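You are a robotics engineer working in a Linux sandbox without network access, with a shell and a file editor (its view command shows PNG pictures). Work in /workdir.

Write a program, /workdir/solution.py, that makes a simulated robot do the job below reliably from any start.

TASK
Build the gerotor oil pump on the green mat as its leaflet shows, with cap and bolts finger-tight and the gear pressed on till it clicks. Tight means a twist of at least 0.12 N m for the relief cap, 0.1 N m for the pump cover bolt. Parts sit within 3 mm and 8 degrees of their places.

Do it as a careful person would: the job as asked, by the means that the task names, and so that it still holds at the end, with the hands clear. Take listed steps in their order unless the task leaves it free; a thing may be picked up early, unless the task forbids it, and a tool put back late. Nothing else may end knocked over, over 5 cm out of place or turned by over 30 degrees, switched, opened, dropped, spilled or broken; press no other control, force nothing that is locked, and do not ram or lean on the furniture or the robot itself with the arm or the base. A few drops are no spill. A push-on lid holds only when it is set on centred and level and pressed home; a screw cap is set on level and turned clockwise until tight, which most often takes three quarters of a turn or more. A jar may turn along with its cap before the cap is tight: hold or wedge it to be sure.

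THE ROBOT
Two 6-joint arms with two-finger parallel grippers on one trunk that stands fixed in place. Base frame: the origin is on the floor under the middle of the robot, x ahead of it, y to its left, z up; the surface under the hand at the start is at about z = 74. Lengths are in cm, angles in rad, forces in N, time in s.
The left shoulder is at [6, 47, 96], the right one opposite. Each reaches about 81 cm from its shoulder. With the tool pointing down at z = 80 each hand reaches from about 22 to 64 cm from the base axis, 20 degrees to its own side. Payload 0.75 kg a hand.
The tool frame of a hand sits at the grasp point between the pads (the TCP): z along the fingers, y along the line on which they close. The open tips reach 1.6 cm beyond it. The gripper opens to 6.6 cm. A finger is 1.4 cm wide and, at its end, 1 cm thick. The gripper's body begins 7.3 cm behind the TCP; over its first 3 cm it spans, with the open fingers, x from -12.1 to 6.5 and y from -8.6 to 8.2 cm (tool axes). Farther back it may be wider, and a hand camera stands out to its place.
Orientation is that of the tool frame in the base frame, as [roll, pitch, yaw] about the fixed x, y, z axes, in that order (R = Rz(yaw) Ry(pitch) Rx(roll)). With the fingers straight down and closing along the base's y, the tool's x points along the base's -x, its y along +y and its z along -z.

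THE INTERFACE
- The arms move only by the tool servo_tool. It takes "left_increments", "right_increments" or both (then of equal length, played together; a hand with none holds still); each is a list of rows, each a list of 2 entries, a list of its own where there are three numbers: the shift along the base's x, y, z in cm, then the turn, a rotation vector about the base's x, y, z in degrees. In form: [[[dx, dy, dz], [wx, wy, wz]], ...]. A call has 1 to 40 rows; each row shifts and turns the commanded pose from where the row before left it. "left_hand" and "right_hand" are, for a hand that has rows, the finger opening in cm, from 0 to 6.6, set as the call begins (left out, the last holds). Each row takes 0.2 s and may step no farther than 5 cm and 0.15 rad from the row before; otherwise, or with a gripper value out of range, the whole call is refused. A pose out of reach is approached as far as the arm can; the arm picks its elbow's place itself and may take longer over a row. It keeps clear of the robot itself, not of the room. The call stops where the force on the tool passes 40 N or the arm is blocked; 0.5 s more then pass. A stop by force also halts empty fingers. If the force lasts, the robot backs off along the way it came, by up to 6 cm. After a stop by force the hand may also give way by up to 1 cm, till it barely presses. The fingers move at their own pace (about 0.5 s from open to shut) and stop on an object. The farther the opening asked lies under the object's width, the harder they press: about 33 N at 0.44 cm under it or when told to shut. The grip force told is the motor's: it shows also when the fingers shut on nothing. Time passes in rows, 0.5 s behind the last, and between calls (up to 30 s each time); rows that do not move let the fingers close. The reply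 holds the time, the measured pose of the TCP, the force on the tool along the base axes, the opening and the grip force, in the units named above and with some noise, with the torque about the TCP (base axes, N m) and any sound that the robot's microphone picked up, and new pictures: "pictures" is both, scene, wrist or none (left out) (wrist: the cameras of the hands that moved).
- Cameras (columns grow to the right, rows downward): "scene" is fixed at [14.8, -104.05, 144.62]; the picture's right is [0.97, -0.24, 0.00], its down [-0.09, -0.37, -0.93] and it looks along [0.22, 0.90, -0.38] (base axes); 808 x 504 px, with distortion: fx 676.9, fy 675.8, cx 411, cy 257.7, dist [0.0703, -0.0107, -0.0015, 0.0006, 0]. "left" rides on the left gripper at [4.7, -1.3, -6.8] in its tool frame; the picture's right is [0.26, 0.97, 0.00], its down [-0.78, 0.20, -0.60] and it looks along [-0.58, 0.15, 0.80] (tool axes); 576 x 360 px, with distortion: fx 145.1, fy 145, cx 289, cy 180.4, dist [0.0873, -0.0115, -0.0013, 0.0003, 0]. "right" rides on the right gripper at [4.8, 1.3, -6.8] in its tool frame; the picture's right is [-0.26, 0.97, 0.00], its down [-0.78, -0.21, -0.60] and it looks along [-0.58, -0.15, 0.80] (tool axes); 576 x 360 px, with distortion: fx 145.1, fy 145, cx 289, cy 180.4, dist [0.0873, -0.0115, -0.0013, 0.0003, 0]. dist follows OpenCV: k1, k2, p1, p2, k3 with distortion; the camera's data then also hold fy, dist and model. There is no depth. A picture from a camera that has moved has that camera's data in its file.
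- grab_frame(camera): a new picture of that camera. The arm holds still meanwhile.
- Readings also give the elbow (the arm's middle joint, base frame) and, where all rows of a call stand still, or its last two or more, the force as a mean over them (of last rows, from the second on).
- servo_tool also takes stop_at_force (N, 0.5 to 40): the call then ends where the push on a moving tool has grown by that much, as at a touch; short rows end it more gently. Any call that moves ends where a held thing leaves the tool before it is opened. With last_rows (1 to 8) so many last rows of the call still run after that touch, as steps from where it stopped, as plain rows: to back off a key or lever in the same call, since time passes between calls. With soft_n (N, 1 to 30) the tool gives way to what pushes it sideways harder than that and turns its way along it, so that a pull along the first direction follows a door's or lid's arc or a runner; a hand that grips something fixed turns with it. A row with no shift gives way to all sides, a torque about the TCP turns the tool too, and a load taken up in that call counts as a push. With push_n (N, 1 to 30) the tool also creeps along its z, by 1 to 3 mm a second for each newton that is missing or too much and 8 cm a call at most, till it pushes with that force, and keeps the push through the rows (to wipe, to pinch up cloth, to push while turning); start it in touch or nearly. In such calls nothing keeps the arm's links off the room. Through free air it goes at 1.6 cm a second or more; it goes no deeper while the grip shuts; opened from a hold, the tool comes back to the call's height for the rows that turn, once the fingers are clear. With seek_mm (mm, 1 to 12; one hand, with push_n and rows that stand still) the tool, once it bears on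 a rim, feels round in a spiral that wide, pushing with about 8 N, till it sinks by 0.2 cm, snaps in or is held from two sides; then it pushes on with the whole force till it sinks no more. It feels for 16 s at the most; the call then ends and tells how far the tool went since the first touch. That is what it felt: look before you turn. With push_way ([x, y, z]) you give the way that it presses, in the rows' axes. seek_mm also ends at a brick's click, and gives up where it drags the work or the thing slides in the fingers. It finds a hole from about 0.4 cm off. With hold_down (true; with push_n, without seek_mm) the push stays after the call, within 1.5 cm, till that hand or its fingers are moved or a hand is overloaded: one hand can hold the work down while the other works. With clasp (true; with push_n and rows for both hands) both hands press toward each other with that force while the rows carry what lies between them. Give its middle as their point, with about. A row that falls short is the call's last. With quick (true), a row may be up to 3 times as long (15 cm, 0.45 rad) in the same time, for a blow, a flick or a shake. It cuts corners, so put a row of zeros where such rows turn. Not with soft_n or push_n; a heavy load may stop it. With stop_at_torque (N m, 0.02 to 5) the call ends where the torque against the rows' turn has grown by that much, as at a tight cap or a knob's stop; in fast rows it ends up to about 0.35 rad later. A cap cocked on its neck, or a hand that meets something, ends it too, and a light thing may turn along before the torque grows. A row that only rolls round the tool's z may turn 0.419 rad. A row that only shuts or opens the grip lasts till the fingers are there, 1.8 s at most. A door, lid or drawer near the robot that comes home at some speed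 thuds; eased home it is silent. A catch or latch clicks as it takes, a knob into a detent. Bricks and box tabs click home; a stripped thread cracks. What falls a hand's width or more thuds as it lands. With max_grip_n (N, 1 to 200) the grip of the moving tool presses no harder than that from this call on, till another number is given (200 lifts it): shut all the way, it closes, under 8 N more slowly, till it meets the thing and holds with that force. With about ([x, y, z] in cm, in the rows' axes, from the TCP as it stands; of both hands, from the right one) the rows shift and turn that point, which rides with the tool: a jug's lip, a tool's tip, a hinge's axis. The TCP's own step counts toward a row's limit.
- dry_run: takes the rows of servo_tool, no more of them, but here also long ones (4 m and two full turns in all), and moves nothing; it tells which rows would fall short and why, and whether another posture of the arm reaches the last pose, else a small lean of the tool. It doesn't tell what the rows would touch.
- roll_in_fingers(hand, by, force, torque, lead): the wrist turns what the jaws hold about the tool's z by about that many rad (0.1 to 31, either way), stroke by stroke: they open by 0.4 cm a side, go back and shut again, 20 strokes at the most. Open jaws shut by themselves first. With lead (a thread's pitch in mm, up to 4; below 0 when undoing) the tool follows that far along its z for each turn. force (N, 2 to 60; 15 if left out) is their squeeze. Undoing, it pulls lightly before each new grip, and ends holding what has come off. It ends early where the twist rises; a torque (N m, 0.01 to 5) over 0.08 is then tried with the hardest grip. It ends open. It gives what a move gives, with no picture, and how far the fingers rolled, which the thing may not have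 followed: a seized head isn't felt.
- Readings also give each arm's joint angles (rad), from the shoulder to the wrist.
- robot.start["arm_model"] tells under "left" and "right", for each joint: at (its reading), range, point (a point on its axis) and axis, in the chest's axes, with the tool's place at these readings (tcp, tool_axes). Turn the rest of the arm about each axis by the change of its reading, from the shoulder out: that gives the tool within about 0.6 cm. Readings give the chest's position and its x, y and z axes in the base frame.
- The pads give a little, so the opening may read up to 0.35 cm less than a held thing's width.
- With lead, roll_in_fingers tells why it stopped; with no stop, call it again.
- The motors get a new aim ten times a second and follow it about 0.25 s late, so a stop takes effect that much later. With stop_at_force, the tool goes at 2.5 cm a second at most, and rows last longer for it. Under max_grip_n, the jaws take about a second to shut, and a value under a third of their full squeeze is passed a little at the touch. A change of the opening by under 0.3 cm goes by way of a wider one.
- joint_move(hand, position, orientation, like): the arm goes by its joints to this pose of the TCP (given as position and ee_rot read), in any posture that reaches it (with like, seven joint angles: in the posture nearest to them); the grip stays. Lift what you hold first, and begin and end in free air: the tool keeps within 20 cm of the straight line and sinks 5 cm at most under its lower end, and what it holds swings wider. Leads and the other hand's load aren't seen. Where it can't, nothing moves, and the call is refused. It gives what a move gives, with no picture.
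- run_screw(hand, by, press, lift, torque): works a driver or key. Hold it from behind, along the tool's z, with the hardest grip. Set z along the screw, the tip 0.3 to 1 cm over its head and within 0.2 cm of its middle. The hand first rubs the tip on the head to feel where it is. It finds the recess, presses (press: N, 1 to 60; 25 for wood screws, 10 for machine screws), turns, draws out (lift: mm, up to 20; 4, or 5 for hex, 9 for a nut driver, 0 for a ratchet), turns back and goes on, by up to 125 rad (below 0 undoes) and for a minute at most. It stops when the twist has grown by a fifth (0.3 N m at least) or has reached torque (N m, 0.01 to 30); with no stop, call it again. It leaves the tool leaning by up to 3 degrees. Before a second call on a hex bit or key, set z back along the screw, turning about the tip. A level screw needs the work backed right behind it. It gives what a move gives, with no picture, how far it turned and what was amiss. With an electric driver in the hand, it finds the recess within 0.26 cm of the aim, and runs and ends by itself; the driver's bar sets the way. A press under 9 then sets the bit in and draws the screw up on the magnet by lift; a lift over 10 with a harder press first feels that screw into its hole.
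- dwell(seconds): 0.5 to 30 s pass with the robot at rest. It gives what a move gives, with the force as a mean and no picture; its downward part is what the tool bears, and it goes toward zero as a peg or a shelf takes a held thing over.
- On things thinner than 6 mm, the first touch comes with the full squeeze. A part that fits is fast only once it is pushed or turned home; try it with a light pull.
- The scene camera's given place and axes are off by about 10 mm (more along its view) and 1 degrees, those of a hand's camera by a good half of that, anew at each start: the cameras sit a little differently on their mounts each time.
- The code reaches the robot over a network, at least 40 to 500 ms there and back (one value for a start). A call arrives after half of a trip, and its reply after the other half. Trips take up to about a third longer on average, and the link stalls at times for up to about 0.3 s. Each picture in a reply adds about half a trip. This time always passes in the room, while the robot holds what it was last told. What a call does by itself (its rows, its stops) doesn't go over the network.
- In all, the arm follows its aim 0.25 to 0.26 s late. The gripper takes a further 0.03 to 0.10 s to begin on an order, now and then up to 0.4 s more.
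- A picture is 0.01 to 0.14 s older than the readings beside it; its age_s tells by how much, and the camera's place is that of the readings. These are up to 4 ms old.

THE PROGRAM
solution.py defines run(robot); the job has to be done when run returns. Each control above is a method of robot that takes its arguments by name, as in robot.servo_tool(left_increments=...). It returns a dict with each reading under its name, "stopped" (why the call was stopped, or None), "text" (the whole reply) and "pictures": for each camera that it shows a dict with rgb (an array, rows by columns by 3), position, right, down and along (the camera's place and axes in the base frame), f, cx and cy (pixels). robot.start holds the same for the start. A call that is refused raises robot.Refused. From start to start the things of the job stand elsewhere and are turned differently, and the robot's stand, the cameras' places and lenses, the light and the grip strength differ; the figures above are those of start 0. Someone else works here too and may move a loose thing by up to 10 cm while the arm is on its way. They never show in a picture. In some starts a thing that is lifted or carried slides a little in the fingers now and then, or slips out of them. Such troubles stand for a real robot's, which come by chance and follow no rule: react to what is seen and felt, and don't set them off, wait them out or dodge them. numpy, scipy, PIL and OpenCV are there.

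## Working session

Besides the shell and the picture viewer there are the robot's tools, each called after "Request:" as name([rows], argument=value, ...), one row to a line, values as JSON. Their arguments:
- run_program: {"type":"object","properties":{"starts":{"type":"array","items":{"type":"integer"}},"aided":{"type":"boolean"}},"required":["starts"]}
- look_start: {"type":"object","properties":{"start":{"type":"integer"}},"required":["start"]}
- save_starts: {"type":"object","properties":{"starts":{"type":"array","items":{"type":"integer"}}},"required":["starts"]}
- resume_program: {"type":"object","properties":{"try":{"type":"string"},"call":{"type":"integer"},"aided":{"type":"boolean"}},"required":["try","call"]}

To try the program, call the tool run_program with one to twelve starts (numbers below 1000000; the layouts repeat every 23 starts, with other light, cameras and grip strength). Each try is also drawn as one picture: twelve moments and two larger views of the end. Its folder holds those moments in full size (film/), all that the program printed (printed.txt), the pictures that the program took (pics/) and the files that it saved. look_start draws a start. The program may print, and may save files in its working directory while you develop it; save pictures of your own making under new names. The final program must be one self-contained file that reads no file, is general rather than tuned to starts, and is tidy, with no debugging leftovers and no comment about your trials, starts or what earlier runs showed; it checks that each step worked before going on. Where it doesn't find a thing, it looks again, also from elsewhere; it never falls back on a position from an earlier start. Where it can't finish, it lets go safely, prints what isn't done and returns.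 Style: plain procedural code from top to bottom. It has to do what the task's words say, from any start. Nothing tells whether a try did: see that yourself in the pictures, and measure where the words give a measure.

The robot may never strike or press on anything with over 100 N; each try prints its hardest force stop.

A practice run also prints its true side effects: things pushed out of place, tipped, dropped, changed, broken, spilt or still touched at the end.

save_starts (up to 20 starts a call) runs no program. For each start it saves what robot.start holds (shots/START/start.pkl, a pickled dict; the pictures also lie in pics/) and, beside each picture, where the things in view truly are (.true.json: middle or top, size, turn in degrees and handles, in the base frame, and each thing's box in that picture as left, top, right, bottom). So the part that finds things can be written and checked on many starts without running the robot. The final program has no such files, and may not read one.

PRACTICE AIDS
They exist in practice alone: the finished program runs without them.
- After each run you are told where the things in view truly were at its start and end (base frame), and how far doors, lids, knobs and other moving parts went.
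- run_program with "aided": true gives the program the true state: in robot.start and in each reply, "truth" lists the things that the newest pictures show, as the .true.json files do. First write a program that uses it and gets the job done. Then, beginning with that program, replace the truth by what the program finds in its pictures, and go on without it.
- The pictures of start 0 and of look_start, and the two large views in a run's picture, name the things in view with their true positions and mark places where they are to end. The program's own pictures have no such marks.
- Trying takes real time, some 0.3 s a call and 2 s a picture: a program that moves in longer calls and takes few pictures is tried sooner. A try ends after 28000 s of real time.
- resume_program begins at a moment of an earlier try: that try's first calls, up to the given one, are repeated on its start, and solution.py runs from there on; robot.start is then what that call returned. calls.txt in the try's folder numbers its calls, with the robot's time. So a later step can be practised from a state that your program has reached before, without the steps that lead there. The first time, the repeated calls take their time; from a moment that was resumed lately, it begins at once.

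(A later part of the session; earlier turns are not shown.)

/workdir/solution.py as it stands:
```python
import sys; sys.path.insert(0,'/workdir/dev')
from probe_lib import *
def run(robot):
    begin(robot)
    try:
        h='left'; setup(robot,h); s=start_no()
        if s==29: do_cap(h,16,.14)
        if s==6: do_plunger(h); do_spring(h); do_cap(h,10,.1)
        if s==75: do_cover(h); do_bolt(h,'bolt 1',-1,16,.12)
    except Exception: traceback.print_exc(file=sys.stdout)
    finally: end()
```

```bash
cd /workdir; wc -l src/*.py dev/*.py; cat build.py; cat src/s1_geom.py src/s2_shape.py src/s3_parts.py
```

```text
    79 src/s1_geom.py
   123 src/s2_shape.py
    92 src/s3_parts.py
   164 src/s4_fit.py
   215 src/s5_world.py
   178 src/s6_move.py
   255 src/s7_plan.py
   252 src/s8_find.py
   166 src/s9_job.py
     8 dev/c_aim.py
     9 dev/c_aim2.py
    14 dev/c_aim3.py
    29 dev/c_all.py
    13 dev/c_all2.py
    23 dev/c_body.py
    56 dev/c_finger.py
    31 dev/c_fric.py
    24 dev/c_kin.py
    27 dev/c_shapes.py
    29 dev/calib.py
    16 dev/dbg.py
    85 dev/drv.py
    63 dev/ex.py
    15 dev/geo.py
    31 dev/lay.py
    46 dev/mock.py
    39 dev/models0.py
    67 dev/p1_geom.py
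   108 dev/p2_shape.py
   165 dev/p3_fit.py
    46 dev/p4_arm.py
    17 dev/plot.py
   119 dev/probe_lib.py
    24 dev/show.py
  1539 dev/sol.py
    14 dev/t1.py
    13 dev/t2.py
    17 dev/t3.py
    15 dev/view.py
  4226 total
import glob,sys
def source(): return '\n\n'.join(open(f).read().strip('\n')+'\n' for f in sorted(glob.glob('/workdir/src/s*.py')))
def write(path='/workdir/dev/sol.py'): open(path,'w').write(source())
if __name__=='__main__':
    write()
    if 'final' in sys.argv: write('/workdir/solution.py')
import cv2
import numpy as np
from scipy.spatial import ConvexHull, cKDTree
from scipy.spatial.transform import Rotation

# ---------------------------------------------------------------- rigid motions (cm, rad)

UP = np.array([0.0, 0.0, 1.0])
LEVEL = np.eye(4)


def turn(vector):
    return Rotation.from_rotvec(np.asarray(vector, float)).as_matrix()


def turn_vector(matrix):
    return Rotation.from_matrix(matrix[:3, :3]).as_rotvec()


def frame(place=(0, 0, 0), axes=None):
    pose = np.eye(4)
    pose[:3, 3] = place
    if axes is not None:
        pose[:3, :3] = axes[:3, :3]
    return pose


def upright(x, y, z, yaw=0.0):
    return frame((x, y, z), turn(UP * yaw))


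def inverse(pose):
    return frame(-pose[:3, :3].T @ pose[:3, 3], pose[:3, :3].T)


def carry(pose, points):
    return np.asarray(points, float) @ pose[:3, :3].T + pose[:3, 3]


def nudge(step):
    return frame(step[:3], turn(step[3:]))


def difference(pose, other):
    """The step (shift, turn), in the axes of pose, that leads from pose to other."""
    step = inverse(pose) @ other
    return np.r_[step[:3, 3], turn_vector(step)]


def gap(pose, goal):
    """The shift and turn, in base axes, from a pose to a goal."""
    return np.r_[goal[:3, 3] - pose[:3, 3], turn_vector(goal[:3, :3] @ pose[:3, :3].T)]


def passed_on(pose):
    """The step of a pose, in its own axes, for each step of the frame that it is given in."""
    back = pose[:3, :3].T
    return np.block([[back, back @ np.cross(np.eye(3), pose[:3, 3]).T], [np.zeros((3, 3)), back]])


def yaw_of(pose):
    return np.arctan2(pose[1, 0] - pose[0, 1], pose[0, 0] + pose[1, 1])


def lean_of(pose):
    return np.arccos(np.clip(pose[2, 2], -1, 1))


def wrap(angle, period=2 * np.pi):
    return (angle + period / 2) % period - period / 2


def heading(angle):
    return np.array([np.cos(angle), np.sin(angle), 0.0])


def length(vector):
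    return float(np.linalg.norm(vector))

# ---------------------------------------------------------------- shapes made of upright prisms

CELL = 0.025


def ring(radius, at=(0, 0), count=None):
    """An outline round a point; the radius is a number or a function of the angle."""
    count = count or (120 if callable(radius) else int(max(24, 30 * radius)))
    angle = np.arange(count) * 2 * np.pi / count
    radius = radius(angle) if callable(radius) else radius
    return np.c_[radius * np.cos(angle), radius * np.sin(angle)] + at


def polygon(corners, spacing=0.15):
    corners = np.asarray(corners, float)
    return np.vstack([np.linspace(a, b, max(2, int(length(b - a) / spacing)), endpoint=False)
                      for a, b in zip(corners, np.roll(corners, -1, 0))])


def box(x0, x1, y0, y1, spacing=0.2):
    return polygon([(x0, y0), (x1, y0), (x1, y1), (x0, y1)], spacing)


def hexagon(flats):
    return polygon(ring(flats / np.sqrt(3), count=6), 0.1)


def filled(shape, points, layer="solid"):
    low, high = shape[layer]
    cell = np.rint((points[..., :2] - shape["corner"]) / CELL).astype(int)
    column = np.clip(cell[..., 0], 0, low.shape[1] - 1)
    row = np.clip(cell[..., 1], 0, low.shape[0] - 1)
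    return (points[..., 2] > low[row, column]) & (points[..., 2] < high[row, column])


def make_shape(prisms):
    """Prisms are (outline, foot, top, kind). Kinds: solid, hole, and blank for a solid whose edges are not used."""
    outlines = np.vstack([prism[0] for prism in prisms])
    corner = outlines.min(0) - 0.2
    size = np.ceil((outlines.max(0) + 0.2 - corner) / CELL).astype(int)[::-1]
    low, high = np.full(size, 99, np.float32), np.full(size, -99, np.float32)
    for outline, foot, top, kind in prisms:
        inside = np.zeros(size, np.uint8)
        cv2.fillPoly(inside, [np.rint((outline - corner) / CELL * 16).astype(np.int32)], 1, shift=4)
        inside = inside > 0
        if kind == "hole":
            high[inside] = np.minimum(high[inside], foot)
        else:
            low[inside], high[inside] = np.minimum(low[inside], foot), np.maximum(high[inside], top)
    kernel = np.ones((3, 3), np.uint8)
    shape = {"corner": corner, "solid": (low, high), "walls": [],
             "core": (cv2.dilate(low, kernel) + 0.02, cv2.erode(high, kernel) - 0.02),
             "bounds": np.array([[*corner, low.min()], [*(outlines.max(0) + 0.2), high.max()]])}
    edges = []
    for number, (outline, foot, top, kind) in enumerate(prisms):
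        if kind == "blank":
            continue
        along = np.c_[np.roll(outline, -1, 0) - outline, np.zeros(len(outline))]
        middle = np.c_[outline, np.zeros(len(outline))] + along / 2
        along /= np.linalg.norm(along, axis=1, keepdims=True)
        outward = np.cross(along, UP) * (-1 if kind == "hole" else 1)
        shape["walls"].append((outline, outward, foot, top, number))
        for level, height in enumerate((foot, top)):
            points = middle + UP * height
            count = sum(filled(shape, points + 0.06 * (a * outward + b * UP)).astype(int)
                        for a in (-1, 1) for b in (-1, 1))
            label = np.full(len(points), 3 * number + level)
            edges.append(np.c_[points, along, label, np.where(count == 1, 1.0, 0.25)][count % 2 == 1])
    shape["edges"] = np.vstack(edges)
    grid = np.meshgrid(*(np.arange(a + 0.05, b, 0.16) for a, b in shape["bounds"].T))
    grid = np.stack(grid, -1).reshape(-1, 3)
    shape["bulk"] = grid[filled(shape, grid)]
    return shape


def hidden_by(shape, points, eye):
    """Which points the shape hides from the eye; all in the shape's own frame."""
    ray = eye - points
    reach = np.linalg.norm(ray, axis=1, keepdims=True)
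    ray = ray / reach + 1e-9
    near, far = (shape["bounds"][0] - points) / ray, (shape["bounds"][1] - points) / ray
    first = np.maximum(np.minimum(near, far).max(1), 0.08)
    last = np.minimum(np.maximum(near, far).min(1), reach[:, 0])
    hidden = np.zeros(len(points), bool)
    cross = last > first
    if cross.any():
        steps = first[cross, None] + (last - first)[cross, None] * np.linspace(0, 1, 45) ** 1.5
        hidden[cross] = filled(shape, points[cross, None] + ray[cross, None] * steps[..., None], "core").any(1)
    return hidden


def edges_seen(shape, eye):
    """Rows of point, direction, label and weight for the edges that an eye in the shape's frame sees."""
    edges = [shape["edges"]]
    for outline, outward, foot, top, number in shape["walls"]:
        facing = ((eye[:2] - (outline + np.roll(outline, -1, 0)) / 2) * outward[:, :2]).sum(1) > 0
        before = np.roll(outward, 1, 0)
        contour = facing != np.roll(facing, 1)
        crease = facing & ((outward * before).sum(1) < 0.7)
        heights = np.arange(foot + 0.1, top - 0.05, 0.12)
        for index in np.flatnonzero(contour | crease):
            points = np.c_[np.tile(outline[index], (len(heights), 1)), heights]
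            out = outward[index] + before[index]
            out *= 0.06 / max(length(out), 1e-6)
            points = points[filled(shape, points - out) & ~filled(shape, points + out)]
            rest = [0, 0, 1, 3 * number + 2, 1.0 if contour[index] else 0.25]
            edges.append(np.c_[points, np.tile(rest, (len(points), 1))])
    edges = np.vstack(edges)
    return edges[~hidden_by(shape, edges[:, :3], eye)]



def visible_edges(members, screens, eye):
    """The edges that an eye sees of a group of shapes, with other shapes in the way. Each shape comes with its pose."""
    found = []
    for number, (shape, pose) in enumerate(members):
        edges = edges_seen(shape, carry(inverse(pose), eye))
        edges = np.c_[carry(pose, edges[:, :3]), edges[:, 3:6] @ pose[:3, :3].T, edges[:, 6] + 100 * number, edges[:, 7]]
        for screen, place in members[:number] + members[number + 1:] + screens:
            back = inverse(place)
            edges = edges[~hidden_by(screen, carry(back, edges[:, :3]), carry(back, eye))]
        found.append(edges)
    return np.vstack(found)
# ---------------------------------------------------------------- the kit and the gripper

MAT = 74.0
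BODY_TOP, POCKET_FLOOR, ECCENTRIC = 2.76, 1.38, 0.29
TOWER, TOWER_TOP, NECK_TOP = (0.0, 5.83), 3.15, 4.1
EAR, PLATE, BOSS_TOP, SHAFT_TOP, RACK_TOP = 4.9, 0.62, 2.0, 5.5, 2.0


def outer_teeth(angle):
    angle = wrap(angle, 2 * np.pi / 5)
    chord = 0.82 ** 2 - (2.36 * np.sin(angle)) ** 2
    return np.minimum(2.2, np.where(chord > 0, 2.36 * np.cos(angle) - np.sqrt(np.abs(chord)), 9))


def ears(radius, foot, top, kind):
    return [(ring(radius, (side * EAR, 0), 36), foot, top, kind) for side in (-1, 1)]


def port(angle):
    return box(3.5, 5.5, -0.8, 0.8) @ turn(UP * angle)[:2, :2].T, 0.3, 1.9, "blank"


SHAPES = {kind: make_shape(prisms) for kind, prisms in {
    "body": [(ring(4.0), 0, BODY_TOP, "solid"), *ears(1.12, 0, BODY_TOP, "solid"),
             (box(-4.6, 4.6, -0.8, 0.8), 0, BODY_TOP, "blank"), (box(-0.7, 0.7, 3.5, 5.5), 0, 1.8, "blank"),
             port(-np.pi / 3), port(-2 * np.pi / 3),
             (ring(1.3, TOWER), 0, TOWER_TOP, "solid"), (ring(0.91, TOWER, 36), TOWER_TOP, NECK_TOP, "solid"),
             (ring(0.675, TOWER, 30), 1, NECK_TOP, "hole"),
             (ring(2.865, (ECCENTRIC, 0)), POCKET_FLOOR, BODY_TOP, "hole"),
             (ring(0.635, count=30), -0.1, POCKET_FLOOR, "hole"), *ears(0.45, 0.5, BODY_TOP, "hole")],
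    "outer rotor": [(ring(2.75), 0, 1.4, "solid"), (ring(outer_teeth), -0.1, 1.4, "hole")],
    "inner rotor": [(ring(0.6), -1.1, 0, "solid"), (ring(lambda a: 1.5 + 0.31 * np.cos(4 * a), count=80), 0, 1.38, "solid"),
                    (ring(0.6), 1.38, 3.6, "solid"), (ring(0.49), 3.6, SHAFT_TOP, "solid")],
    "plunger": [(ring(0.59), 0, 1.55, "solid")],
    "spring": [(ring(0.55), 0, 2.35, "solid")],
    "cap": [(hexagon(2.17), 0, 1.9, "solid")],
    "cover": [(ring(3.99), 0, PLATE, "solid"), *ears(1.12, 0, PLATE, "solid"),
              (box(-4.6, 4.6, -0.7, 0.7), 0, PLATE, "blank"), (ring(1.38), PLATE, BOSS_TOP, "solid"),
              (ring(0.66), -0.1, BOSS_TOP, "hole"), *ears(0.46, -0.1, PLATE, "hole")],
    "bolt": [(ring(0.4), -1.5, 0, "solid"), (ring(0.85, count=30), 0, 0.18, "solid"), (hexagon(1.3), 0.18, 1.1, "solid")],
    "gear": [(ring(lambda a: 2.14 + 0.17 * np.clip(1.3 * np.cos(24 * a), -1, 1), count=192), 0, 0.95, "solid"),
             (ring(1.09), 0.95, 1.77, "solid"), (ring(0.57), -0.1, 1.77, "hole")],
    "rack": [(box(-2.85, 23.0, -1.6, 1.6, 0.3), 0, RACK_TOP, "solid")],
}.items()}
THINGS = ["body", "cover", "outer rotor", "gear", "rack", "cap", "inner rotor", "bolt 1", "bolt 2", "plunger", "spring"]
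# Where the parts stand in the rack, and where they end on the body, in the order of the leaflet.
RACK_HOLES = {"inner rotor": upright(0, 0, RACK_TOP, 0.44), "bolt 1": upright(8.1, 0, RACK_TOP, np.pi / 6),
              "bolt 2": upright(13.6, 0, RACK_TOP, np.pi / 6), "spring": upright(19.6, 0, 0.9)}
SEATS = {"outer rotor": (ECCENTRIC, 0, POCKET_FLOOR), "inner rotor": (0, 0, POCKET_FLOOR), "plunger": (*TOWER, 0.6),
         "spring": (*TOWER, 2.2), "cap": (*TOWER, 3.15), "cover": (0, 0, BODY_TOP), "bolt 1": (-EAR, 0, BODY_TOP + PLATE),
         "bolt 2": (EAR, 0, BODY_TOP + PLATE), "gear": (0, 0, POCKET_FLOOR + 3.55)}

TIP = np.array([0.19, 0.0, 1.67])
# Cuts through a finger in the tool's frame: z, x from and to, y from and to (outward from the opening).
FINGER = [(1.67, -0.3, 0.67, 0.0, 0.22), (-1.33, -1.36, 1.29, 0.15, 1.48), (-4.2, -2.4, 1.9, 0.2, 4.2)]
FINGER_EDGES = [((0.48, 0.0, 1.67), (-0.1, 0.0, 1.67)), ((-0.371, 0.02, 1.46), (-1.567, 0.341, -1.93)),
                ((0.716, 0.305, 1.46), (1.166, 1.23, -0.73))]


def kind_of(name):
    return name.rstrip(" 12")


def shape_of(name):
    return SHAPES[kind_of(name)]


def finger_solids(opening):
    """The corners of four convex pieces that make up the two fingers."""
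    return [np.array([(x, side * (opening / 2 + y), z) for z, x0, x1, y0, y1 in cuts for x in (x0, x1) for y in (y0, y1)])
            for side in (-1, 1) for cuts in zip(FINGER, FINGER[1:])]


def finger_outline(opening):
    """The fingers' edges against the background, and the way out at each point."""
    edges, outward = [], []
    for side in (-1, 1):
        for label, (ends, way) in enumerate(zip(FINGER_EDGES, ((0, 0, 1), (0, -1, 0), (0, 1, 0)))):
            a, b = (np.array(ends) + (0, opening / 2, 0)) * (1, side, 1)
            points = np.linspace(a, b, int(length(b - a) / 0.1))
            edges.append(np.c_[points, np.tile([*(b - a) / length(b - a), label + 5 * side, 1.0], (len(points), 1))])
            outward.append(np.tile(np.multiply(way, (1, side, 1)), (len(points), 1)))
    return np.vstack(edges), np.vstack(outward)


def gripper_boxes(opening):
    """Boxes (x, y and z, each from and to) round the gripper in the tool's frame."""
    fingers = [(-x, x, opening / 2, opening / 2 + y, z0, z1)
               for x, y, z0, z1 in ((0.8, 0.9, 0.3, 1.67), (1.35, 1.5, -1.4, 0.3), (2.0, 2.6, -3.5, -1.4), (2.5, 3.6, -7.3, -3.5))]
    return np.array(fingers + [(x0, x1, -y1, -y0, z0, z1) for x0, x1, y0, y1, z0, z1 in fingers]
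                    + [(-2.8, 2.8, -8.7, 8.7, -11, -7.2), (2.8, 7.0, -2.8, 2.8, -9.5, -6.5),
                       (-12.3, -2.8, -3, 3, -16, -9.5), (-3.2, 3.2, -3.5, 3.5, -22, -11)]).reshape(-1, 3, 2)
```

```bash
cd /workdir; cat src/s4_fit.py src/s5_world.py
```

```text
# ---------------------------------------------------------------- pictures and edge fitting


def make_view(picture):
    axes = np.array([picture["right"], picture["down"], picture["along"]], float).T
    return {"tone": cv2.GaussianBlur(np.asarray(picture["rgb"], np.float32), (0, 0), 0.5),
            "told": frame(picture["position"], turn(turn_vector(axes))),
            "focus": np.array([picture["f"], picture.get("fy", picture["f"])]),
            "centre": np.array([picture["cx"], picture["cy"]]),
            "lens": np.asarray(picture.get("dist", np.zeros(5)), float), "fingers": []}


def project(view, points):
    """Pixels of points that are given in the camera's frame; far outside for what the lens can't see."""
    depth = np.maximum(points[..., 2], 1e-3)
    x, y = points[..., 0] / depth, points[..., 1] / depth
    k1, k2, p1, p2, k3 = view["lens"]
    square = np.minimum(x * x + y * y, 5.0)
    gain = 1 + square * (k1 + square * (k2 + square * k3))
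    bent = np.stack([x * gain + 2 * p1 * x * y + p2 * (square + 2 * np.minimum(x * x, 5)),
                     y * gain + 2 * p2 * x * y + p1 * (square + 2 * np.minimum(y * y, 5))], -1)
    return np.clip(bent * view["focus"] + view["centre"], -5000, 5000)


def sample(image, pixels, mode=cv2.INTER_CUBIC):
    flat = pixels.reshape(-1, 2).astype(np.float32)
    count = len(flat)
    flat = np.vstack([flat, np.zeros((256 - count % 256, 2), np.float32)]).reshape(-1, 256, 2)
    values = cv2.remap(image, flat, None, mode, borderMode=cv2.BORDER_REPLICATE)
    return values.reshape(-1, *image.shape[2:])[:count].reshape(*pixels.shape[:-1], *image.shape[2:])


def in_sight(view, points, pixels):
    """Which points of the camera's frame lie within the picture and not behind a finger."""
    rows, columns = view["tone"].shape[:2]
    seen = (pixels > 3).all(-1) & (pixels[..., 0] < columns - 4) & (pixels[..., 1] < rows - 4)
    for planes in view["fingers"]:
        slope = points @ planes[:, :3].T + 1e-9
        cut = (0.1 - planes[:, 3]) / slope
        seen &= np.where(slope < 0, cut, 0).max(-1) > np.minimum(np.where(slope > 0, cut, 1).min(-1), 1)
    return seen


def outline_in(view, pose, edges):
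    """Where the picture shows a thing's edges, for a pose of it in the camera's frame."""
    points = carry(pose, edges[:, :3])
    pixels = project(view, points)
    along = project(view, carry(pose, edges[:, :3] + 0.02 * edges[:, 3:6])) - pixels
    stretch = np.linalg.norm(along, axis=1)
    keep = in_sight(view, points, pixels) & (stretch > 0.2 * np.median(np.r_[stretch, 1e-3]))
    edges, pixels, along = edges[keep], pixels[keep], along[keep] / stretch[keep, None]
    normal = np.c_[along[:, 1], -along[:, 0]]
    weight = edges[:, 7].copy()
    if len(edges) > 1:
        a, b = cKDTree(pixels).query_pairs(2.6, output_type="ndarray").T
        same = edges[a, 6] == edges[b, 6]
        weight /= np.maximum(1, (1 + np.bincount(np.r_[a[same], b[same]], minlength=len(edges))) / 3.5)
        apart = np.abs(((pixels[a] - pixels[b]) * normal[a]).sum(1))
        crowded = ~same & (np.abs((normal[a] * normal[b]).sum(1)) > 0.8) & (apart > 0.35)
        weight[np.unique(np.r_[a[crowded], b[crowded]])] *= 0.2
    return {"points": edges[:, :3], "pixels": pixels, "normal": normal, "weight": weight}


def edge_offsets(view, pixels, normal, reach):
    """How far along each normal the most likely edge lies, and how clear it is (0 to 1)."""
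    offsets = np.arange(-reach - 1, reach + 1.01, 0.5)
    colour = sample(view["tone"], pixels[:, None] + normal[:, None] * offsets[None, :, None])
    slope = np.linalg.norm(colour[:, 2:] - colour[:, :-2], axis=2)
    offsets = offsets[2:-2]
    left, middle, right = slope[:, :-2], slope[:, 1:-1], slope[:, 2:]
    floor = 6 + 0.05 * colour.mean((1, 2))[:, None]
    clear = middle ** 2 / (middle ** 2 + floor ** 2) * (middle >= left) * (middle > right)
    best = (clear * middle ** 0.4 * np.exp(-0.7 * (offsets / reach) ** 2)).argmax(1)
    pick = np.arange(len(pixels)), best
    bend = np.minimum(left[pick] - 2 * middle[pick] + right[pick], -1e-6)
    return offsets[best] + 0.5 * np.clip(0.5 * (left[pick] - right[pick]) / bend, -0.5, 0.5), clear[pick]


def edge_rates(view, pose, points, normal):
    """How the edges move along their normals for each of the six steps of the thing in its own frame."""
    pixels = project(view, carry(pose, points))
    moves = [np.tile(axis, (len(points), 1)) for axis in np.eye(3)] + [np.cross(axis, points) for axis in np.eye(3)]
    return np.stack([((project(view, carry(pose, points + 1e-4 * move)) - pixels) * normal).sum(1) * 1e4
                     for move in moves], 1)


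def fit_pose(view, pose, edges, stiffness, prior, reaches=(3, 2.5, 2, 1.5, 1.5)):
    """Fits a thing's pose in the camera to the picture's edges; the stiffness ties it to the prior pose.
    Neighbouring edge points err alike, so a long outline counts for less than its number of points."""
    fit = {"pose": pose, "score": 0.0, "count": 0.0, "strain": 0.0}
    for reach in reaches:
        seen = outline_in(view, pose, edges)
        count = float(seen["weight"].sum())
        if count < 3:
            return dict(fit, score=0.0)
        offset, clear = edge_offsets(view, seen["pixels"], seen["normal"], reach)
        rates = edge_rates(view, pose, seen["points"], seen["normal"])
        away, step = difference(prior, pose), np.zeros(6)
        worth = seen["weight"] * clear * 12 / np.sqrt(count + 9)
        for softness in (reach, reach / 2, reach / 4, reach / 4):
            weight = worth / (1 + ((offset - rates @ step) / softness) ** 2)
            information = rates.T @ (rates * weight[:, None])
            step = np.linalg.solve(information + stiffness, rates.T @ (weight * offset) - stiffness @ away)
        pose = pose @ nudge(step)
        match = clear * np.exp(-0.5 * ((offset - rates @ step) / 0.6) ** 2)
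        fit = {"pose": pose, "score": float(np.average(match, weights=seen["weight"])), "count": count,
               "information": information, "strain": float((away + step) @ stiffness @ (away + step))}
    return fit


def edge_map(image, blur):
    """For each pixel, the two parts of its edge direction doubled, each scaled by how clear the edge is."""
    across, down = (cv2.Sobel(image, cv2.CV_32F, a, 1 - a, ksize=3, scale=0.125) for a in (1, 0))
    xx, yy, xy = (across * across).sum(2), (down * down).sum(2), (across * down).sum(2)
    size = xx + yy + (5 + 0.04 * image.mean(2)) ** 2
    return cv2.GaussianBlur(np.dstack([(xx - yy) / size, 2 * xy / size]), (0, 0), blur)


def doubled(normal):
    return np.c_[normal[:, 0] ** 2 - normal[:, 1] ** 2, 2 * normal[:, 0] * normal[:, 1]]


def best_shifts(view, seen, reach, count):
    """The shifts in pixels, within the reach, that lay an outline best on the picture's edges."""
    if "edges" not in view:
        view["edges"] = edge_map(view["tone"], 0.9)
    padded = np.pad(view["edges"], ((reach, reach), (reach, reach), (0, 0)))
    total = np.zeros((2 * reach + 1, 2 * reach + 1), np.float32)
    ways = (doubled(seen["normal"]) * seen["weight"][:, None]).astype(np.float32)
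    for (column, row), way in zip(np.rint(seen["pixels"]).astype(int), ways):
        total += padded[row:row + 2 * reach + 1, column:column + 2 * reach + 1] @ way
    rows, columns = np.nonzero(total == cv2.dilate(total, np.ones((5, 5), np.uint8)))
    return [np.array([columns[i], rows[i]]) - reach for i in np.argsort(-total[rows, columns])[:count]]


def search_pose(view, prior, edges, spread, farthest):
    """The best fit of a thing that is expected at a pose in the camera, give or take a covariance."""
    stiffness = np.linalg.inv(spread)
    seen = outline_in(view, prior, edges)
    if seen["weight"].sum() < 3:
        return {"pose": prior, "score": 0.0, "count": 0.0, "strain": 0.0}
    axes = np.repeat(np.eye(2), len(seen["points"]), axis=0)
    rates = edge_rates(view, prior, np.vstack([seen["points"]] * 2), axes)
    weighted = rates * np.tile(seen["weight"], 2)[:, None] / seen["weight"].sum()
    reach = int(np.clip(3 * np.sqrt(((rates @ spread) * weighted).sum() / 2), 2, farthest))
    fits = []
    for shift in best_shifts(view, seen, reach, 1 if reach < 4 else 2):
        step = np.linalg.solve(weighted.T @ rates + stiffness / 5, weighted.T @ (axes @ shift))
        fits.append(fit_pose(view, prior @ nudge(step), edges, stiffness, prior))
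    return max(fits, key=lambda fit: fit["score"] - 0.004 * fit["strain"])


def find_mount(pictures, told, opening):
    """The camera's true pose on its gripper, from the fingers' outline in pictures with different backgrounds."""
    view = make_view(dict(pictures[0], rgb=np.max([picture["rgb"] for picture in pictures], axis=0)))
    outline, outward = finger_outline(opening)
    light = cv2.GaussianBlur(np.clip(view["tone"].max(2), 45, 95), (0, 0), 1.5)
    steps = np.stack(np.meshgrid(*(np.arange(-span, span + 0.01, 0.15) for span in (1.5, 1.5, 2.4))), -1).reshape(-1, 1, 3)
    outside, inside = (sample(light, project(view, carry(inverse(told), outline[::2, :3] + side * outward[::2] - steps)),
                              cv2.INTER_LINEAR).mean(1) for side in (0.15, -0.15))
    start = frame(steps[np.argmax(outside - inside), 0]) @ told
    stiffness = passed_on(start).T @ np.diag(1 / np.square([0.5, 0.5, 0.5, 0.007, 0.007, 0.007])) @ passed_on(start)
    fit = fit_pose(view, inverse(start), outline, stiffness, inverse(start), reaches=(4, 3, 3, 2, 1.5, 1.5))
    return inverse(fit["pose"]), fit["score"]
# ---------------------------------------------------------------- what the robot believes
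# One Kalman filter holds the errors of the joint readings, the play of each arm and the pose of every thing.
# Each node has six entries in it. A thing's parent is the room (None), a hand or the pump body.

HANDS = ("left", "right")
JOINTS = [0, 1, 3, 4, 5, 6]
NODES = [hand + part for hand in HANDS for part in (" joints", " play", "")] + THINGS
PLAY = np.array([0.12, 0.12, 0.1, 0.005, 0.005, 0.005])
BAND = np.array([0.002, 0.02, 0.0075, 0.0025, 0.0042, 0.0025])
world = {}


def slot(name):
    return slice(6 * NODES.index(name), 6 * NODES.index(name) + 6)


def known(name):
    return name in world["pose"]


def make_chain(start, hand):
    model = start["arm_model"][hand]
    chest = frame(start["chest position"], np.array(start["chest axes"], float).T)
    axes = np.array(model["axis"], float)[JOINTS] @ chest[:3, :3].T
    tool = turn(turn_vector(np.array(model["tool_axes"], float).T))
    return {"at": np.array(model["at"], float)[JOINTS], "range": np.array(model["range"], float)[JOINTS],
            "points": carry(chest, np.array(model["point"], float)[JOINTS]),
            "axes": axes / np.linalg.norm(axes, axis=1, keepdims=True), "tool": chest @ frame(model["tcp"], tool)}


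def forward(chain, joints):
    """The tool's pose, and its shift and turn in base axes for a step of each joint."""
    turns = Rotation.from_rotvec(chain["axes"] * (joints - chain["at"])[:, None]).as_matrix()
    pose, points, axes = np.eye(4), [], []
    for point, axis, matrix in zip(chain["points"], chain["axes"], turns):
        points.append(carry(pose, point))
        axes.append(pose[:3, :3] @ axis)
        pose = pose @ frame(point - matrix @ point, matrix)
    pose = pose @ chain["tool"]
    return pose, np.vstack([np.cross(axes, pose[:3, 3] - points).T, np.transpose(axes)])


def solve_joints(chain, goal, joints):
    """The joint angles near the given ones that reach the goal, or None."""
    scale = np.array([1, 1, 1, 20, 20, 20])
    for _ in range(25):
        pose, rates = forward(chain, joints)
        miss, rates = gap(pose, goal) * scale, rates * scale[:, None]
        if length(miss) < 0.002:
            return joints
        step = np.linalg.solve(rates.T @ rates + 0.02 * np.eye(6), rates.T @ miss)
        joints = joints + step / max(1, np.abs(step).max() / 0.4)
    return None


def read_pose(reply, hand):
    return frame(reply[hand + "_position"], Rotation.from_euler("xyz", reply[hand + "_ee_rot"]).as_matrix())


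def set_node(name, parent, pose, spread):
    """Gives a node a new pose that owes nothing to what was believed before."""
    world["parent"][name], world["pose"][name] = parent, pose
    world["spread"][slot(name), :] = world["spread"][:, slot(name)] = 0
    doubt(name, spread)


def stand(name, pose, spread, lean=0.002):
    """Like set_node, for a thing that rests on the mat: it is free to shift and turn only on the level."""
    set_node(name, None, pose, np.zeros(6))
    doubt(name, [spread[0], spread[0], 0.02 + lean, lean, lean, spread[1]], LEVEL)


def doubt(name, spread, axes=None):
    """The node may have shifted and turned by so much, in its own axes or in those of a pose in the room."""
    turned = np.eye(6) if axes is None else np.kron(np.eye(2), where(name)[:3, :3].T @ axes[:3, :3])
    world["spread"][slot(name), slot(name)] += turned @ np.diag(np.square(spread)) @ turned.T


def start_world(robot):
    world.clear()
    world.update(robot=robot, parent={}, pose={}, spread=np.zeros((6 * len(NODES),) * 2), walls=np.zeros((0, 3)),
                 working=None, heard="")
    for hand in HANDS:
        told = inverse(read_pose(robot.start, hand)) @ make_view(robot.start["pictures"][hand])["told"]
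        world[hand] = {"chain": make_chain(robot.start, hand), "mount": told, "error": np.zeros(6), "sag": np.zeros(6), "band": BAND}
        doubt(hand + " joints", np.radians([2.5, 1.5, 2.5, 6, 3, 4]))
        set_node(hand + " play", hand + " joints", np.eye(4), PLAY)
        set_node(hand, hand + " play", frame((0, 0, 0)), [0.15, 0.1, 0.3, 0.005, 0.007, 0.005])
    take_readings(robot.start)
    for hand in HANDS:
        arm = world[hand]
        square = frame(arm["read"][:3, 3], np.rint(arm["read"]))
        aim = solve_joints(arm["chain"], square, arm["joints"]) if np.abs(square - arm["read"]).max() < 0.05 else None
        arm["aim"] = arm["joints"] if aim is None else aim


def take_readings(reply):
    """Notes where the motors stand. The farther an arm has gone, the less is known of its play."""
    for hand in HANDS:
        arm = world[hand]
        pose, rough = read_pose(reply, hand), np.array(reply[hand + "_joint angles"], float)[JOINTS]
        joints = solve_joints(arm["chain"], pose, rough)
        keep = np.exp(-length(gap(arm.get("read", pose), pose) * [1, 1, 1, 10, 10, 10]) / 10)
        arm.update(read=pose, joints=rough if joints is None else joints, opening=reply[hand + "_gripper_width"])
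        name = hand + " play"
        world["pose"][name] = nudge(keep * difference(np.eye(4), world["pose"][name]))
        world["spread"][slot(name), :] *= keep
        world["spread"][:, slot(name)] *= keep
        doubt(name, PLAY * np.sqrt(1 - keep ** 2))


def locate(name):
    """A node's pose in the room, and its step in its own axes for each entry of the filter."""
    rates = np.zeros((6, len(world["spread"])))
    if name is None:
        return np.eye(4), rates
    if name.endswith("joints"):
        arm = world[name.split()[0]]
        pose, turned = forward(arm["chain"], arm["joints"] + arm["error"])
        rates[:, slot(name)] = np.kron(np.eye(2), pose[:3, :3].T) @ turned
        return pose, rates
    base, rates = locate(world["parent"][name])
    rates = passed_on(world["pose"][name]) @ rates
    rates[:, slot(name)] += np.eye(6)
    return base @ world["pose"][name], rates


def where(name):
    return locate(name)[0]


def relate(base, name):
    """Like locate, but as seen from another node."""
    (origin, origin_rates), (pose, rates) = locate(base), locate(name)
    pose = inverse(origin) @ pose
    return pose, rates - passed_on(pose) @ origin_rates


def attach(name, parent):
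    """From now on the thing moves with this parent."""
    pose, rates = relate(parent, name)
    change = np.eye(len(world["spread"]))
    change[slot(name)] = rates
    world["spread"] = change @ world["spread"] @ change.T
    world["parent"][name], world["pose"][name] = parent, pose


def displace(name, step):
    """Moves a node by a known step in its own frame."""
    change = np.eye(len(world["spread"]))
    change[slot(name), slot(name)] = passed_on(step)
    world["spread"] = change @ world["spread"] @ change.T
    world["pose"][name] = world["pose"][name] @ step


def learn(rates, step, information):
    """Takes in a measurement that has moved the entries picked by the rates by this step."""
    shared = world["spread"] @ rates.T
    before = np.linalg.inv(rates @ shared)
    gain = shared @ before
    spread = world["spread"] - gain @ shared.T + gain @ np.linalg.inv(before + information) @ gain.T
    world["spread"] = (spread + spread.T) / 2
    change = gain @ step
    for hand in HANDS:
        world[hand]["error"] = world[hand]["error"] + change[slot(hand + " joints")]
    for name in world["pose"]:
        world["pose"][name] = world["pose"][name] @ nudge(change[slot(name)])


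def assume(base, name, pose, spread):
    """Takes in that a node stands at about this pose on another."""
    expected, rates = relate(base, name)
    information = np.diag(1 / np.square(spread))
    before = np.linalg.inv(rates @ world["spread"] @ rates.T)
    learn(rates, np.linalg.solve(before + information, information @ difference(expected, pose)), information)


def hand_view(hand, picture):
    view = make_view(picture)
    back = inverse(world[hand]["mount"])
    solids = finger_solids(world[hand]["opening"])
    return dict(view, hand=hand, back=back, fingers=[ConvexHull(carry(back, solid)).equations for solid in solids])


def children_of(parent):
    return [name for name in THINGS if known(name) and world["parent"][name] == parent]


def edges_of(view, name):
    """The edges that the camera should see of a thing and of all that it carries, in the thing's own frame."""
    group, back = [name] + children_of(name), inverse(where(name))
    eye = (back @ where(view["hand"]) @ inverse(view["back"]))[:3, 3]
    others = [(shape_of(other), back @ where(other)) for other in THINGS if other not in group and known(other)]
    screens = [(shape, place) for shape, place in others if length(np.cross(place[:3, 3], eye)) / length(eye)
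               < np.abs(shape["bounds"]).max() + np.abs(shape_of(name)["bounds"]).max()]
    return visible_edges([(shape_of(member), back @ where(member)) for member in group], screens, eye)


def match(view, name, farthest=45):
    """Fits a thing to the picture, within so many pixels of where it is believed to be."""
    pose, rates = relate(view["hand"], name)
    pose = view["back"] @ pose
    points = carry(pose, shape_of(name)["edges"][::5, :3])
    edges = edges_of(view, name) if in_sight(view, points, project(view, points)).any() else np.zeros((0, 8))
    fit = search_pose(view, pose, edges, rates @ world["spread"] @ rates.T, farthest)
    return dict(fit, rates=rates, step=difference(pose, fit["pose"]))


def measure(view, name, farthest=45):
    """Whether the picture shows the thing where it is believed to be; if so, the belief is corrected."""
    fit = match(view, name, farthest)
    good = fit["score"] > 0.42 and fit["strain"] < 30
    if good:
        learn(fit["rates"], fit["step"], fit["information"])
    return good
```

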